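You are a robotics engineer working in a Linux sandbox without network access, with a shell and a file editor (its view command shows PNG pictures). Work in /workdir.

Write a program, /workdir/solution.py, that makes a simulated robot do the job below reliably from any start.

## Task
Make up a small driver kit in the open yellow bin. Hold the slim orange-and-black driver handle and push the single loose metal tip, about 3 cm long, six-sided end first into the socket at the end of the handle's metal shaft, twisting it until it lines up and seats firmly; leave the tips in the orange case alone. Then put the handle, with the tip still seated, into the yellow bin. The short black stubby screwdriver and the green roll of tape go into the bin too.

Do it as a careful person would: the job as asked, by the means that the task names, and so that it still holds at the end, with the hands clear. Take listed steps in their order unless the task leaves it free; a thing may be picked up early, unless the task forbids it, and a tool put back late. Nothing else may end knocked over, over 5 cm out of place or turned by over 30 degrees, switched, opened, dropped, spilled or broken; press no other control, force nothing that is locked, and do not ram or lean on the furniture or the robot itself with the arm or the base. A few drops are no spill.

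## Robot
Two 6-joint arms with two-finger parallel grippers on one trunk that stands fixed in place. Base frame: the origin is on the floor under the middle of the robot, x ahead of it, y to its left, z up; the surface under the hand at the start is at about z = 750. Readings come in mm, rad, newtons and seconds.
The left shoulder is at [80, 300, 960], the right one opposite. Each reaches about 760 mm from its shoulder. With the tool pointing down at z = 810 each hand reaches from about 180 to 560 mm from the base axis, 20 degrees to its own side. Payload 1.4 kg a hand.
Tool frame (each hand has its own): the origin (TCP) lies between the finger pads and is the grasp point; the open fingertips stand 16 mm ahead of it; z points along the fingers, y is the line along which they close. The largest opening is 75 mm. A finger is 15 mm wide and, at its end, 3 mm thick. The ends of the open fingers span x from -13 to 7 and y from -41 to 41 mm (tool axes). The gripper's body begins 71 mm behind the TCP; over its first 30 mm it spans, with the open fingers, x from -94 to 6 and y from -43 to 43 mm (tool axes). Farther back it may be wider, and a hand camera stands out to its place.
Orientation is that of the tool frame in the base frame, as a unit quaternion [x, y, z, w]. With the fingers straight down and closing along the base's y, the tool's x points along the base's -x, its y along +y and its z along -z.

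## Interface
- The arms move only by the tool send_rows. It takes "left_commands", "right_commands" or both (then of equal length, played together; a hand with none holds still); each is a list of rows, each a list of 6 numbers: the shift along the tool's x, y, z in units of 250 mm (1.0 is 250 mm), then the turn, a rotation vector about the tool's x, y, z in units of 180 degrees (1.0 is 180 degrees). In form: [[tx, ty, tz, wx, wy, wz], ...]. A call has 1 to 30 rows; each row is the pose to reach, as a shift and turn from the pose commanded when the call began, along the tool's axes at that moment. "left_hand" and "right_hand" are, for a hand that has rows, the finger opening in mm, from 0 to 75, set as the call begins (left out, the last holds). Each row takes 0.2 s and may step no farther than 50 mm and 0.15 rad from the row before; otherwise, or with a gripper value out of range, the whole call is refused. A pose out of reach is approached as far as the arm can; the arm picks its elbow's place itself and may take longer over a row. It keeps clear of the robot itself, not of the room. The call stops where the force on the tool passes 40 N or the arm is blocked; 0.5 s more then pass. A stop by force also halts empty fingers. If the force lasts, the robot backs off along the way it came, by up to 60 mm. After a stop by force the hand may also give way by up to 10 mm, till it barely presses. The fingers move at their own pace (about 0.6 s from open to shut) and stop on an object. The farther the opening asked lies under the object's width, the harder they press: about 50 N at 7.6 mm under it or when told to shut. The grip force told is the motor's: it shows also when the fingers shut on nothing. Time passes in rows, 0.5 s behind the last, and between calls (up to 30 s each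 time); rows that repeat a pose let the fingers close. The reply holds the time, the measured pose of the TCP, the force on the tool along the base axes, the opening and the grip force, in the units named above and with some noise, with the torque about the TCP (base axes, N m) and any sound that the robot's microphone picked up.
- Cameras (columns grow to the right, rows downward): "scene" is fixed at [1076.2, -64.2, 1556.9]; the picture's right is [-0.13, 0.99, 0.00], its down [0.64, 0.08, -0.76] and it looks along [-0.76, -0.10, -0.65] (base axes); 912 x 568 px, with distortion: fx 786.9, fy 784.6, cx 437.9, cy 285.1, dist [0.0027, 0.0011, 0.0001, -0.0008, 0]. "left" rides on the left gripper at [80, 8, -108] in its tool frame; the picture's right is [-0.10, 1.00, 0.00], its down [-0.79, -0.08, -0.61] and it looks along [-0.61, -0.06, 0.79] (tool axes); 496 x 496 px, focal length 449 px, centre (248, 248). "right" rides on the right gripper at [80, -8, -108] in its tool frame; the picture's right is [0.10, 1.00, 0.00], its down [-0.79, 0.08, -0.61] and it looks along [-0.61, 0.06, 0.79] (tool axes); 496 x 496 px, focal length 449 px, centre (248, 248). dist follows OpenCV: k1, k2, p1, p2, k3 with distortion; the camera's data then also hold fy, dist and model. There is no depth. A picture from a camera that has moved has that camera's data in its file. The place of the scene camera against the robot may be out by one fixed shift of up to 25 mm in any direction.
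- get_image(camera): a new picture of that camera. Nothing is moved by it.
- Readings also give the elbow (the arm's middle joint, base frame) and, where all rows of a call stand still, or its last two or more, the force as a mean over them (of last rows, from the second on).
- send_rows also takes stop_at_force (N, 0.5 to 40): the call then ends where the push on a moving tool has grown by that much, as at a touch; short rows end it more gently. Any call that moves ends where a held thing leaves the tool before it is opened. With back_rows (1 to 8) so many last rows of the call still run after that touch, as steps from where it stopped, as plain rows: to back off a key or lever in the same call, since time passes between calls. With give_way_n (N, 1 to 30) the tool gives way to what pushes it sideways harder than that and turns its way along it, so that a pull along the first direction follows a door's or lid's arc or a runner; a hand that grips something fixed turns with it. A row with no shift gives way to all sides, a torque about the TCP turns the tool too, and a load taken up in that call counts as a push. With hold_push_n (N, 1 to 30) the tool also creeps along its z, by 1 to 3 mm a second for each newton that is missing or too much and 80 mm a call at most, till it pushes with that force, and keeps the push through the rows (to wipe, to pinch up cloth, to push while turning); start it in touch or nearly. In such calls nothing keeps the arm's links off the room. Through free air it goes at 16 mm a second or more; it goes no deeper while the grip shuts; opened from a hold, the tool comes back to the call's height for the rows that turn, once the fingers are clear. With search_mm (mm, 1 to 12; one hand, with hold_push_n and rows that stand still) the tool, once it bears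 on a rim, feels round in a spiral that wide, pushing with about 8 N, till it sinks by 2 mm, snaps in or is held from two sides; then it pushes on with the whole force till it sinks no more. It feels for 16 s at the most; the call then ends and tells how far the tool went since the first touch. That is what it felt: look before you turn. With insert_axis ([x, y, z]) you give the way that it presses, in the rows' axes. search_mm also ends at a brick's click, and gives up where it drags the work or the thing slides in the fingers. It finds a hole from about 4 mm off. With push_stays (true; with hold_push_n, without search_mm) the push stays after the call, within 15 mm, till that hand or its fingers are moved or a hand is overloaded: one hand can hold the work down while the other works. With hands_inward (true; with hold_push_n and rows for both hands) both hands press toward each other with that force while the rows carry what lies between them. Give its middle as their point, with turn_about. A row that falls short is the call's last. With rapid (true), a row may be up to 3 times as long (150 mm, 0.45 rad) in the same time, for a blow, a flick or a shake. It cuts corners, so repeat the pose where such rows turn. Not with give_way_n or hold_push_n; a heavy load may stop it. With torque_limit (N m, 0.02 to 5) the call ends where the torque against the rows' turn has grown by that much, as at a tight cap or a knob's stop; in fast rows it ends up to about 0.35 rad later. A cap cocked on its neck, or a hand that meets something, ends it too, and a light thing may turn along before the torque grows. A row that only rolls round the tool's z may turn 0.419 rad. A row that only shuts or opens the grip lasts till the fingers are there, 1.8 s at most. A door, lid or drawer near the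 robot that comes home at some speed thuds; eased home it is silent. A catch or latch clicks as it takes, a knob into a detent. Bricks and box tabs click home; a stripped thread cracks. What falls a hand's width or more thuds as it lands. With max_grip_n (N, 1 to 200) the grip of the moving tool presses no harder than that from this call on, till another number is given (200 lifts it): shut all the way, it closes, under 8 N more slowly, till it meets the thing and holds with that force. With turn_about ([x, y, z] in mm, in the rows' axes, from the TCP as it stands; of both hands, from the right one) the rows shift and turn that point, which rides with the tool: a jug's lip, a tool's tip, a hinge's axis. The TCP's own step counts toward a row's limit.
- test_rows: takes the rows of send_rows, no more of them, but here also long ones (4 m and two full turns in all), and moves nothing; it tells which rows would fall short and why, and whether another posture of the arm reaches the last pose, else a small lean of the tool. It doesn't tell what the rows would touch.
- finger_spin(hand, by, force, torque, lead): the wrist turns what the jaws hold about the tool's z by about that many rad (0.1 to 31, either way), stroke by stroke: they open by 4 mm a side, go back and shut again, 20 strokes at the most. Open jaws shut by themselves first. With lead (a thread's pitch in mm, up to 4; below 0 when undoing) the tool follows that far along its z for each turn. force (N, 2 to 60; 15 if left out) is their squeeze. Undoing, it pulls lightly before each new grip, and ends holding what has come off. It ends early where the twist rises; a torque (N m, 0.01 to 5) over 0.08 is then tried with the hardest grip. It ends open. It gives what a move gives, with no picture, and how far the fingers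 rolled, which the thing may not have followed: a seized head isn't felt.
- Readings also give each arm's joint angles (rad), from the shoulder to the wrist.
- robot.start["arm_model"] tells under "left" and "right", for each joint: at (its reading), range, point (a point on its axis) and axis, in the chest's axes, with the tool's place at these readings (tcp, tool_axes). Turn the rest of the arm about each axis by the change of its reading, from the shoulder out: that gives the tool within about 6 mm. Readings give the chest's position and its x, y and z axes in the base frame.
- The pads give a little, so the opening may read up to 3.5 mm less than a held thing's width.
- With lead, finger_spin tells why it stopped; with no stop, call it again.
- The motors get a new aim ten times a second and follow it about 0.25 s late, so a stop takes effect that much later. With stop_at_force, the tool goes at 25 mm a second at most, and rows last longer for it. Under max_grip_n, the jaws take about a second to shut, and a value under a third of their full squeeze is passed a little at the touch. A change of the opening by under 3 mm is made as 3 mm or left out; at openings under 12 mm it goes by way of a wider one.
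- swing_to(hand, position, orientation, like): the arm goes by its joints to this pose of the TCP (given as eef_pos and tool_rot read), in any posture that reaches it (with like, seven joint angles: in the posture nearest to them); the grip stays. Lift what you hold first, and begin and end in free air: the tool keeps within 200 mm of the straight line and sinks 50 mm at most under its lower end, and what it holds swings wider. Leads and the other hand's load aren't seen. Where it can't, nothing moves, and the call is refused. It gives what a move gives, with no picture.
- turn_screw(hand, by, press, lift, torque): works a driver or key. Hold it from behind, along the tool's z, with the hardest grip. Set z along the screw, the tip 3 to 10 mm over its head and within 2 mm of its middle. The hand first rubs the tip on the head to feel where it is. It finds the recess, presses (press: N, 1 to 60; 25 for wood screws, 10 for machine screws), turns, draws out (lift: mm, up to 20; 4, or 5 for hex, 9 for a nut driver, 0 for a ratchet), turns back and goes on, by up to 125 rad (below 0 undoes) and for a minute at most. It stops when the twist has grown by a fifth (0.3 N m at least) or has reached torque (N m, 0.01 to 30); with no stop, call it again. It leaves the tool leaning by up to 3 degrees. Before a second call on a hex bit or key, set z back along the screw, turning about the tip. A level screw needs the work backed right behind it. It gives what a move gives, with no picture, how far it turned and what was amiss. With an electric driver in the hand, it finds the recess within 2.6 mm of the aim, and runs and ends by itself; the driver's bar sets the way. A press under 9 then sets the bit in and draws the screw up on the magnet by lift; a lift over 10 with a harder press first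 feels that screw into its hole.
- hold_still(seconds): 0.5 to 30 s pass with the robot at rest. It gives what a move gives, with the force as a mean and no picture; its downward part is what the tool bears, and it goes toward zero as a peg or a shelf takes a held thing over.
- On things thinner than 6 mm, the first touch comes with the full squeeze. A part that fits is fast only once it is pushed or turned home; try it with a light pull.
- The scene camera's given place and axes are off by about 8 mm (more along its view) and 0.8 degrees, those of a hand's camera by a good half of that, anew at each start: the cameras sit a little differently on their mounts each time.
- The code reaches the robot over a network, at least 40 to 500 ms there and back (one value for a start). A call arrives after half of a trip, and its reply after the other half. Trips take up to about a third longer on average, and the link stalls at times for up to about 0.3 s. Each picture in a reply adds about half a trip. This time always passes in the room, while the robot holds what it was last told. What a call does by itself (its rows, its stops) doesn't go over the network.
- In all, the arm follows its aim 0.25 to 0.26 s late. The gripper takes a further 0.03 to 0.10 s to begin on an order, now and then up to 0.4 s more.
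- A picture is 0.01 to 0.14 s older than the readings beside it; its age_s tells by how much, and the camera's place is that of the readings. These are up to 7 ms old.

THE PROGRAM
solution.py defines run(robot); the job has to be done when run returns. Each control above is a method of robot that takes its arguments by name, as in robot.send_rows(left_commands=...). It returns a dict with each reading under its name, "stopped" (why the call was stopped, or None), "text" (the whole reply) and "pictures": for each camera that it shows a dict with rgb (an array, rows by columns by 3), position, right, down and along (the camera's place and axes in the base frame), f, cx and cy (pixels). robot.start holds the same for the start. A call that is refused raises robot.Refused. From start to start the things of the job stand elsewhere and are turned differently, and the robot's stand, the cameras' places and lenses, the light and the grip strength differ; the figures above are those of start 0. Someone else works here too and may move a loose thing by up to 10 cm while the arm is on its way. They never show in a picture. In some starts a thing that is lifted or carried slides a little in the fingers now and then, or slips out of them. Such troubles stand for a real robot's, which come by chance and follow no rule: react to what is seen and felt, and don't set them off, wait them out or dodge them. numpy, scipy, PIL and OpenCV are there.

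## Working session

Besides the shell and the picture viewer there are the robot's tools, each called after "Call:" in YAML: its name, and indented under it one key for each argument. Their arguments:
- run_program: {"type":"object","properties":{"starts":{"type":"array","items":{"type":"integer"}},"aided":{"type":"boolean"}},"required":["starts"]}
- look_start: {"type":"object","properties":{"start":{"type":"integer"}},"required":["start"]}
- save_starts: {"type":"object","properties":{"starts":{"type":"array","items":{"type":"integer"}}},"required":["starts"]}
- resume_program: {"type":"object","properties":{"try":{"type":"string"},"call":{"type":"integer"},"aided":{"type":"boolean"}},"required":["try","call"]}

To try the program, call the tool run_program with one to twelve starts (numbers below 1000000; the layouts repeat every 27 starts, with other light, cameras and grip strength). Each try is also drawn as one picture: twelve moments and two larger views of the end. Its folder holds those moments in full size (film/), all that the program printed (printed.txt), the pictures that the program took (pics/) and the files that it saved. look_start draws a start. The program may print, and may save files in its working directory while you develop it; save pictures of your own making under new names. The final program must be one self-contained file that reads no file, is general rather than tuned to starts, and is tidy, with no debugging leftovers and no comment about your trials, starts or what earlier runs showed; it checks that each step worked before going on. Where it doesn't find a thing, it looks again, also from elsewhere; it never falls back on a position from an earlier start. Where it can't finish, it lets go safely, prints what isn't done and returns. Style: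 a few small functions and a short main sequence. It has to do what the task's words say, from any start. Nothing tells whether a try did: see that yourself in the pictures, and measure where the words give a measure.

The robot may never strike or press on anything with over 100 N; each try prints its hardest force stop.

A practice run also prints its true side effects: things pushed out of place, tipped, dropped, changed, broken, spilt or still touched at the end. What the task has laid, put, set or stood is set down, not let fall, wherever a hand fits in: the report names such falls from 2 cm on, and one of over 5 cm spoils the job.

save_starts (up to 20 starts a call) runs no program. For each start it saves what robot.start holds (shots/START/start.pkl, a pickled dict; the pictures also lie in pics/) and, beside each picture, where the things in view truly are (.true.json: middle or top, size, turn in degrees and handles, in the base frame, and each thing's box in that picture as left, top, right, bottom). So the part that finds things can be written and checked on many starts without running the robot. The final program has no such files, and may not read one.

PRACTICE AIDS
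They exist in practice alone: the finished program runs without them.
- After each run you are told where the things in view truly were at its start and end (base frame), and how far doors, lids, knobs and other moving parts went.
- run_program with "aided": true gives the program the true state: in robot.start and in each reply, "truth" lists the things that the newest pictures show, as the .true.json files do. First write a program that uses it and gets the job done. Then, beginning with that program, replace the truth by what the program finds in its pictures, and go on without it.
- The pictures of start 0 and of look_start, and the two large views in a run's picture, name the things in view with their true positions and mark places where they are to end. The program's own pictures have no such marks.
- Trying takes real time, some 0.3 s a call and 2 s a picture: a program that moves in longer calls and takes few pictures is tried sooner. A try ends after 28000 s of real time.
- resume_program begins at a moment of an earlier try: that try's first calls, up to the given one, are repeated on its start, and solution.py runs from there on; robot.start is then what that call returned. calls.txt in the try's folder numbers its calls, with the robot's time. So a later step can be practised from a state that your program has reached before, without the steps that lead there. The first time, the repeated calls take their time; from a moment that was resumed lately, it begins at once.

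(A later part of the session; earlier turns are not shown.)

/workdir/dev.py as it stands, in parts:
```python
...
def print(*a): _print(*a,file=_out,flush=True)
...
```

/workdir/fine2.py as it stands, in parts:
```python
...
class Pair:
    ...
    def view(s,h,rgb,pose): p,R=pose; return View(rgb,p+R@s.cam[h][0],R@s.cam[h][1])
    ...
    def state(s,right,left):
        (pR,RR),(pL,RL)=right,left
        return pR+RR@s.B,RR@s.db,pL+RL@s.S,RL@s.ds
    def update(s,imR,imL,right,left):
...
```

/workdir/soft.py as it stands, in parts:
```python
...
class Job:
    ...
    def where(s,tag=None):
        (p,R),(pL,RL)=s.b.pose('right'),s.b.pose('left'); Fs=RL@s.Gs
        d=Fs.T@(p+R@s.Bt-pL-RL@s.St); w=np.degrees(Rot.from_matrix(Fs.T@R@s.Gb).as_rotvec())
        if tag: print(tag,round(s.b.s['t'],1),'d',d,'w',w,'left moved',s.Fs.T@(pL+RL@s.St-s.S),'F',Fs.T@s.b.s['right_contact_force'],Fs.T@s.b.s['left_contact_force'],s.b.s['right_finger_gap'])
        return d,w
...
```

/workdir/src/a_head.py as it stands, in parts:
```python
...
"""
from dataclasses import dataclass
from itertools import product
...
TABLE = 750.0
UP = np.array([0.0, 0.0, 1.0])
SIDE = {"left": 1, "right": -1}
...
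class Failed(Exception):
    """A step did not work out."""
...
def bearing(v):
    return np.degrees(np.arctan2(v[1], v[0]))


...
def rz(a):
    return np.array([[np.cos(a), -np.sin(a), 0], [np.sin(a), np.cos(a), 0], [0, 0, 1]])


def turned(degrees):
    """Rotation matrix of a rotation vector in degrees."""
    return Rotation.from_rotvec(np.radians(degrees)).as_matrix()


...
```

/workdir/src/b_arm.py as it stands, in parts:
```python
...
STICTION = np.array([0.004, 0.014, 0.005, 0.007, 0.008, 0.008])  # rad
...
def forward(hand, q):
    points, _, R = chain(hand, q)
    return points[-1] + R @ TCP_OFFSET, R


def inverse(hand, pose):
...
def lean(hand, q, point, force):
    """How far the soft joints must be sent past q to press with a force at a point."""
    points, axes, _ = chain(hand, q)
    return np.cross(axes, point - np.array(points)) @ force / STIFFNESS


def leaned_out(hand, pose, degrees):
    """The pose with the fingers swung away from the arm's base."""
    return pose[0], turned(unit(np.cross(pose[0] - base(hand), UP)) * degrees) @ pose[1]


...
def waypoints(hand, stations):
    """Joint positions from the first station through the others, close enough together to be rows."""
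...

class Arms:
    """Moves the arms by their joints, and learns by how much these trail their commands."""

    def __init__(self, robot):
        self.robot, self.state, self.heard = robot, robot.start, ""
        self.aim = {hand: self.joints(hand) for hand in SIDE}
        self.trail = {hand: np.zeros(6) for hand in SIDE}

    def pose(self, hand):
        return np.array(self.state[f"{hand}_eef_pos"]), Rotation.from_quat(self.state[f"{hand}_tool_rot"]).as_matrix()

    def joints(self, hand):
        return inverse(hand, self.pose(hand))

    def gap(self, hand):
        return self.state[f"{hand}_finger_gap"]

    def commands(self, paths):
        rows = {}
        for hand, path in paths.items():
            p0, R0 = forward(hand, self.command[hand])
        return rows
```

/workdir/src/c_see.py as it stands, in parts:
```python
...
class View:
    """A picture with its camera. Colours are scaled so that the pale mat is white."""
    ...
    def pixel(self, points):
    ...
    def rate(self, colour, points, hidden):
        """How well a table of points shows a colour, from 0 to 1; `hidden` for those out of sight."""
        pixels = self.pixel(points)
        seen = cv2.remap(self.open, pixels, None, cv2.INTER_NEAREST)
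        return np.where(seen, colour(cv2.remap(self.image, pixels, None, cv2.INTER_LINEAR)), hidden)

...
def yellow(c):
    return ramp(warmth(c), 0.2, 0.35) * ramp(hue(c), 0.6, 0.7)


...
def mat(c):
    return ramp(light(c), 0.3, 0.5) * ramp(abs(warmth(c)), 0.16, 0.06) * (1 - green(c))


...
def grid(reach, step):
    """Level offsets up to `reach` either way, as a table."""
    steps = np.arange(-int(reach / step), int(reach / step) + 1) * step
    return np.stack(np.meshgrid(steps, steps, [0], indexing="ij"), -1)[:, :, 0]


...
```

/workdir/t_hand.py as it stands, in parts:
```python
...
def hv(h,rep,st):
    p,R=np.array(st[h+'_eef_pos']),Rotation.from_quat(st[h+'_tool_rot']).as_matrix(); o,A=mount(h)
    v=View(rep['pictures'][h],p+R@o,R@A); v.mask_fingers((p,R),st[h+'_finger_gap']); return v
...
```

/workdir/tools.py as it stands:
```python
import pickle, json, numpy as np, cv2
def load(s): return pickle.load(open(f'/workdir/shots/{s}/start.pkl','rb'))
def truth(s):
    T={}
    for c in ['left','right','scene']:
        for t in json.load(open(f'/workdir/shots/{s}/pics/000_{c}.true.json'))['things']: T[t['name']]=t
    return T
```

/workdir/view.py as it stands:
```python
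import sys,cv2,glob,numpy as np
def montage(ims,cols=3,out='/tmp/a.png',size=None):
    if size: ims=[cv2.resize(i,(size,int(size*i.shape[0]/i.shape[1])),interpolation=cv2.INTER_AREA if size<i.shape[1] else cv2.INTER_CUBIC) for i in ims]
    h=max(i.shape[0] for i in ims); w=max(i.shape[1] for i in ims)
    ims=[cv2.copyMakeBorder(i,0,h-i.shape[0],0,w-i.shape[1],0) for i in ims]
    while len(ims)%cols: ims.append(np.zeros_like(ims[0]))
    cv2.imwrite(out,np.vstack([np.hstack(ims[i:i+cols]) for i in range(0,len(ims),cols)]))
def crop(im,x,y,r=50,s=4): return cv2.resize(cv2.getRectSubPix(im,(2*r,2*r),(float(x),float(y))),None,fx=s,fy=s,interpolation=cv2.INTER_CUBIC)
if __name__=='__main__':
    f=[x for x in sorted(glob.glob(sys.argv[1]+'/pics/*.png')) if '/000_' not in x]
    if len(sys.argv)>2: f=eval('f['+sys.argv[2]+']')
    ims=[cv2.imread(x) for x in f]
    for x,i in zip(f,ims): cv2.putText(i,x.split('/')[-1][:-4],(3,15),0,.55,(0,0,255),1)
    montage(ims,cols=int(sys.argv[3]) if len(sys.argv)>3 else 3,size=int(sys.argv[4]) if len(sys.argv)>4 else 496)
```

```bash
cd /workdir; python - <<'E'
s=open('src/b_arm.py').read()
s=s[:s.index('class Arms:')]+'''class Arms:
    """Moves the arms by their joints, and learns by how much these trail their commands."""

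    def __init__(self, robot):
        self.robot, self.state, self.sounds = robot, robot.start, []
        self.command = {hand: self.joints(hand) for hand in SIDE}
        self.trail = {hand: np.zeros(6) for hand in SIDE}

    def pose(self, hand):
        return np.array(self.state[f"{hand}_eef_pos"]), Rotation.from_quat(self.state[f"{hand}_tool_rot"]).as_matrix()

    def joints(self, hand):
        return inverse(hand, self.pose(hand))

    def aim(self, hand):
        return self.command[hand] - self.trail[hand]

    def gap(self, hand):
        return self.state[f"{hand}_finger_gap"]

    def rows(self, hand, path):
        p0, R0 = forward(hand, self.command[hand])
        poses = [forward(hand, q + self.trail[hand]) for q in path]
        rows = [np.r_[(p - p0) @ R0 / 250, Rotation.from_matrix(R0.T @ R).as_rotvec() / np.pi] for p, R in poses]
        return {f"{hand}_commands": np.array(rows).tolist()}

    def allows(self, hand, stations):
        """Whether the arm can pass these joint positions without meeting the robot itself."""
        path = waypoints(hand, [self.aim(hand), *stations])
        path = path[::-(len(path) // 30 + 1)][::-1]
        return "fall short" not in self.robot.test_rows(**self.rows(hand, path))["text"]

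    def send(self, paths, **options):
        """Play one call's rows; raises Failed where the call is cut short."""
        for hand, path in paths.items():
            options.update(self.rows(hand, path))
        try:
            self.state = self.robot.send_rows(**options)
        except self.robot.Refused as refusal:
            raise Failed(f"a move was refused: {refusal}")
        self.sounds += re.findall("snap|pop", str(self.state.get("heard")))
        stop = self.state["stopped"] or ("out of reach" in self.state["text"] and "out of reach")
        for hand, path in paths.items():
            self.command[hand] = self.joints(hand) if stop else path[-1] + self.trail[hand]
        if stop:
            raise Failed(f"a move was cut short: {stop}")

    def follow(self, hand, stations, gap=None):
        path = waypoints(hand, [self.aim(hand), *stations])
        for start in range(0, len(path), 20):
            self.send({hand: path[start:start + 20]}, **({} if gap is None else {f"{hand}_hand": gap}))

    def learn(self, hand, wanted, gain=1.0):
        self.trail[hand] += gain * (wanted - self.joints(hand))

    def move(self, hand, stations, gap=None):
        """Move through free air."""
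        self.follow(hand, stations, gap)
        self.learn(hand, stations[-1], 0.7)

    def ease(self, hand, goal, away, gap=None):
        """Come to `goal` from the side of `away`, every joint far enough to take up its friction."""
        back = np.where(away - goal < -0.002, -1, 1) * np.maximum(abs(away - goal), 3 * STICTION)
        self.follow(hand, [goal + k * back for k in (1, 1, 0.8, 0.6, 0.4, 0.2, 0)], gap)

    def touch(self, hand, pose):
        """Press the fingertips lightly on what lies under them."""
        q = inverse(hand, pose)
        self.ease(hand, q + lean(hand, q, pose[0], -4 * UP), inverse(hand, raised(pose, 10)))

    def set_gap(self, hand, gap):
        self.follow(hand, 4 * [self.aim(hand)], gap)

'''
s=s.replace('''def leaned_out(''','''def raised(pose, height):
    return pose[0] + height * UP, pose[1]


def leaned_out(''')
open('src/b_arm.py','w').write(s)
s=open('src/a_head.py').read()
s=s.replace('from dataclasses','import re\nfrom dataclasses')
open('src/a_head.py','w').write(s)
E
cat > src/d_bin.py <<'E'
# ---------------------------------------------------------------- the bin

@dataclass
class Bin:
    """The middle of the bin's floor, and the heading of its length toward the low front wall."""
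    centre: np.ndarray
    yaw: float
    SIZE = np.array([235.0, 150.0, 125.0])

    def point(self, along, across, height=0):
        """A point by its distance from the back wall and from the centre line."""
        return self.centre + rz(np.radians(self.yaw)) @ [along - self.SIZE[0] / 2, across, height]

    def distance(self, points):
        local = (points - self.centre) @ rz(np.radians(self.yaw)) - UP * self.SIZE / 2
        return np.linalg.norm(np.maximum(abs(local) - self.SIZE / 2, 0), axis=-1)

    def covers(self, point):
        return self.distance(np.append(point[:2], TABLE + 50)) == 0

    def silhouette(self, view):
        length, width, height = self.SIZE
        corners = [(0, -width / 2), (0, width / 2), (length, width / 2), (length, -width / 2)]
        faces = [[(*corner, 0) for corner in corners]]
        for a, b, top in zip(corners, np.roll(corners, -1, 0), (height, height, 65, height)):
            faces.append([(*a, 0), (*b, 0), (*b, top), (*a, top)])
        mask = np.zeros(view.open.shape, np.uint8)
        for face in faces:
            pixels = view.pixel(np.array([self.point(*corner) for corner in face]))
            cv2.fillConvexPoly(mask, (pixels * 16).astype(np.int32), 1, shift=4)
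        return mask > 0


def fit_bin(view, guess, free_height):
    """The bin near a guess whose outline best matches the yellow in a view, and how well it does."""
    colour = yellow(view.image)
    gain = colour - (0.15 + 0.85 * mat(view.image)) * (1 - colour) * view.open

    def moved(x):
        return Bin(guess.centre + [x[0], x[1], x[2] * free_height], guess.yaw + x[3] / 2)

    x = np.zeros(4)
    for step in (40, 10):
        simplex = x + step * np.r_[np.eye(4), [[-0.3] * 4]]
        x = optimize.minimize(lambda x: -gain[moved(x).silhouette(view)].sum() / gain.size, x, method="Nelder-Mead",
                              options={"initial_simplex": simplex, "xatol": 0.5, "fatol": 1e-4}).x
    found, outline = moved(x), moved(x).silhouette(view)
    match = gain[outline].sum() / max(colour.sum(), 0.3 * outline.sum(), 1)
    return Bin(np.append(found.centre[:2], TABLE + 3), found.yaw), match


def spot_bin(view):
    """A rough place of the bin from a distant view, and how well it matches."""
    points = FLOOR + 65 * UP
    blob = cv2.GaussianBlur(view.rate(yellow, points, 0), (0, 0), 5)
    centre = points.reshape(-1, 3)[blob.argmax()] - 62 * UP
    fits = [fit_bin(view, Bin(centre, bearing(centre) + turn), False) for turn in (-60, -20, 20, 60)]
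    return max(fits, key=lambda fit: fit[1])


E
cat >> src/c_see.py <<'E'

FLOOR = np.array([330, 50, TABLE]) + grid(600, 10)


E
cat > /tmp/e.py <<'E'
import sys; sys.path.insert(0,'/workdir')
from t_hand import *
exec(open('/workdir/src/d_bin.py').read())
np.set_printoptions(precision=0,suppress=True,linewidth=200)
from view import montage
o=[]
for s in range(0,40):
    p=load(s)['pictures']['scene']; T=truth(s)['parts bin']; v=View(p,p['position'],np.c_[p['right'],p['down'],p['along']]); t0=time.time()
    b,m=spot_bin(v); o.append(f"{s} {(b.centre-T['centre'])[:2]} {b.yaw-T['yaw']+90:.0f} {m:.2f} {time.time()-t0:.1f}".ljust(32))
for i in range(0,40,4): print(*o[i:i+4])
ims=[]
for s in (1,6,10,13,22):
    L=pickle.load(open(f'runs/019_start{s}/log.pkl','rb')); T=truth(s)['parts bin']; h,rep,st=L[12]; v=hv(h,rep,st)
    for d in ([30,-30,0],[-40,20,0]):
        b,m=fit_bin(v,Bin(np.r_[T['centre'][:2],753]+d,T['yaw']-90+d[0]/5),True); print(s,(b.centre-T['centre'])[:2],round(b.yaw-T['yaw']+90,1),round(m,2))
    im=np.ascontiguousarray(rep['pictures'][h]['rgb'][...,::-1]); im[cv2.Canny(b.silhouette(v).astype(np.uint8)*255,50,100)>0]=(255,0,0); im[cv2.Canny((yellow(v.image)>.5).astype(np.uint8)*255,50,100)>0]=(0,0,255); ims.append(im)
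montage(ims,5,size=380)
E
python /tmp/e.py
```

```text
0 [-28.  22.] 1 0.90 0.8         1 [10. 14.] 1 0.93 0.9           2 [  3. -23.] -0 0.95 0.9        3 [15. 30.] -0 0.90 0.9         
4 [ 5. -3.] -0 0.89 1.1          5 [ -8. -15.] 1 0.93 0.9         6 [-21.  -2.] -0 0.94 0.9        7 [7. 7.] 1 0.92 0.8            
8 [-33.  17.] -2 0.95 0.8        9 [16. -2.] 0 0.94 0.8           10 [-15. -17.] -1 0.92 0.7       11 [-41.  -7.] 0 0.91 0.8       
12 [-1. -5.] 1 0.93 0.8          13 [ 4. -2.] -0 0.92 0.8         14 [-33.  -2.] -0 0.94 0.9       15 [-21. -22.] 1 0.93 0.8       
16 [-4. 21.] -1 0.94 0.8         17 [-16.  21.] -0 0.93 0.9       18 [13. -9.] 2 0.92 0.8          19 [  3. -21.] -1 0.86 0.8      
20 [-21.  14.] -0 0.94 0.8       21 [-29. -42.] -1 0.95 0.8       22 [-42.  48.] -119 0.19 0.8     23 [-17. -11.] -2 0.95 0.8      
24 [  5. -21.] 1 0.94 0.8        25 [32. -6.] -1 0.84 1.2         26 [-41. -11.] 1 0.95 0.8        27 [-22.   7.] -0 0.88 0.9      
28 [ -2. -20.] 0 0.95 1.4        29 [-65. -18.] -1 0.91 0.9       30 [-36.  -9.] -0 0.91 1.5       31 [-5. 11.] 1 0.84 1.1         
32 [-45.  -5.] -1 0.91 0.8       33 [ 1. -0.] -1 0.90 0.9         34 [-7. 28.] -2 0.86 1.2         35 [-34.  11.] -0 0.91 0.8      
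36 [-23.  -0.] -1 0.97 0.9       37 [ 21. -19.] 2 0.92 0.8        38 [32. 23.] 2 0.94 1.2          39 [ -9. -17.] -0 0.78 1.0      
1 [24. -1.] -0.0 0.91
1 [24. -1.] -0.1 0.91
6 [20.  3.] 0.5 0.94
6 [20.  3.] 0.5 0.94
10 [19.  5.] -1.1 0.93
10 [18.  4.] -1.9 0.93
13 [ 1. -1.] 0.1 0.97
13 [ 1. -1.] 0.2 0.97
22 [-1.  6.] 1.6 0.95
22 [-2.  5.] 1.5 0.95
```

View /tmp/a.png

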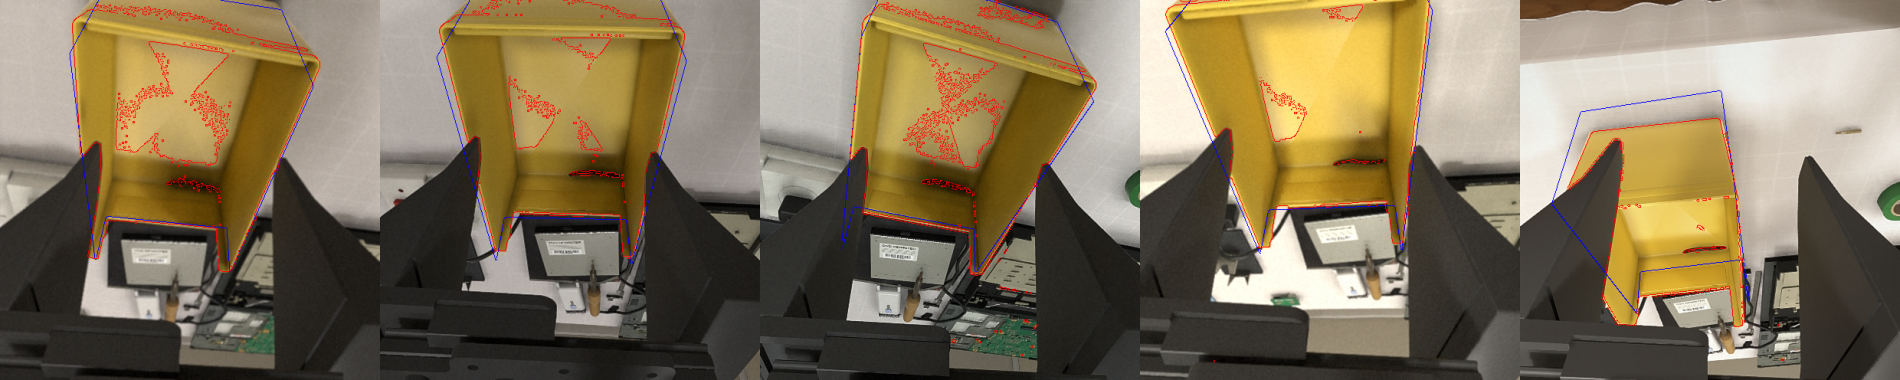

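```bash
cd /workdir; sed -i 's/return ramp(warmth(c), 0.2, 0.35) \* ramp(hue(c), 0.6, 0.7)/return ramp(warmth(c), 0.1, 0.22) * ramp(hue(c), 0.6, 0.7)/' src/c_see.py
cat > /tmp/e.py <<'E'
import sys; sys.path.insert(0,'/workdir')
from t_hand import *
exec(open('/workdir/src/d_bin.py').read())
np.set_printoptions(precision=1,suppress=True,linewidth=200)
from view import montage
import copy
print([ (truth(s)['parts bin']['tilt'],truth(s)['parts bin']['centre'][2]) for s in range(27)])
ims=[]
for s in (1,6,10,13,22):
    L=pickle.load(open(f'runs/019_start{s}/log.pkl','rb')); T=truth(s)['parts bin']; h,rep,st=L[12]; v=hv(h,rep,st); p=np.array(st[h+'_eef_pos'])
    colour=yellow(v.image); gain = colour - (0.3 + 0.7 * mat(v.image)) * (1 - colour) * v.open
    for d in ([20,-20,0],[-20,10,0]):
        g=Bin(np.r_[T['centre'][:2],753]+d,T['yaw']-90)
        def sil(x):
            w=copy.copy(v); Q=turned([x[4]/5,x[5]/5,0]); w.origin=p+Q@(v.origin-p); w.axes=Q@v.axes
            return Bin(g.centre+x[:3],g.yaw+x[3]/2).silhouette(w)
        x=np.zeros(6)
        for step in (20,10,10,5):
            r=optimize.minimize(lambda x:-gain[sil(x)].sum()/gain.size,x,method='Nelder-Mead',options={'initial_simplex':x+step*np.r_[np.eye(6),[[-.3]*6]],'xatol':.3,'fatol':1e-5}); x=r.x
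        print(s,x[:3]+d,round(x[3]/2,1),x[4:]/5,round(r.fun,4))
    im=np.ascontiguousarray(rep['pictures'][h]['rgb'][...,::-1]); im[cv2.Canny(sil(x).astype(np.uint8)*255,50,100)>0]=(255,0,0); ims.append(im)
montage(ims[:4],4,size=496)
E
python /tmp/e.py
```

```text
[(2, 816.0), (2, 816.0), (2, 816.0), (2, 816.0), (2, 816.0), (2, 816.0), (2, 816.0), (2, 816.0), (2, 816.0), (2, 816.0), (2, 816.0), (2, 816.0), (2, 816.0), (3, 819.0), (2, 816.0), (2, 816.0), (2, 816.0), (2, 816.0), (2, 816.0), (2, 816.0), (2, 816.0), (2, 816.0), (2, 816.0), (2, 816.0), (2, 816.0), (2, 816.0), (2, 816.0)]
1 [ 2.5  6.  -1.9] -1.6 [4.1 4.4] -0.32
1 [ 1.9  4.4 -2.6] -1.6 [3.4 4.6] -0.3201
6 [  4.3  -1.4 -12.6] 0.9 [-2.2  3.4] -0.3054
6 [  4.    6.5 -13.8] 0.8 [1.  3.8] -0.3053
10 [-0.6  2.8 -5.4] -2.1 [-0.1  5. ] -0.3087
10 [ 1.6  8.5 -1.8] -1.7 [2.4 4.3] -0.3095
13 [-11.1  -5.1  -3.7] 0.9 [-2.3  2.2] -0.3136
13 [-11.5  -0.5  -6.2] 0.8 [-0.3  2.5] -0.3135
22 [ 7.9 -4.2 20.3] 1.9 [-5.7 -0.5] -0.1558
22 [-0.4  3.4  8.3] -1.2 [-2.6  3.9] -0.1562
```

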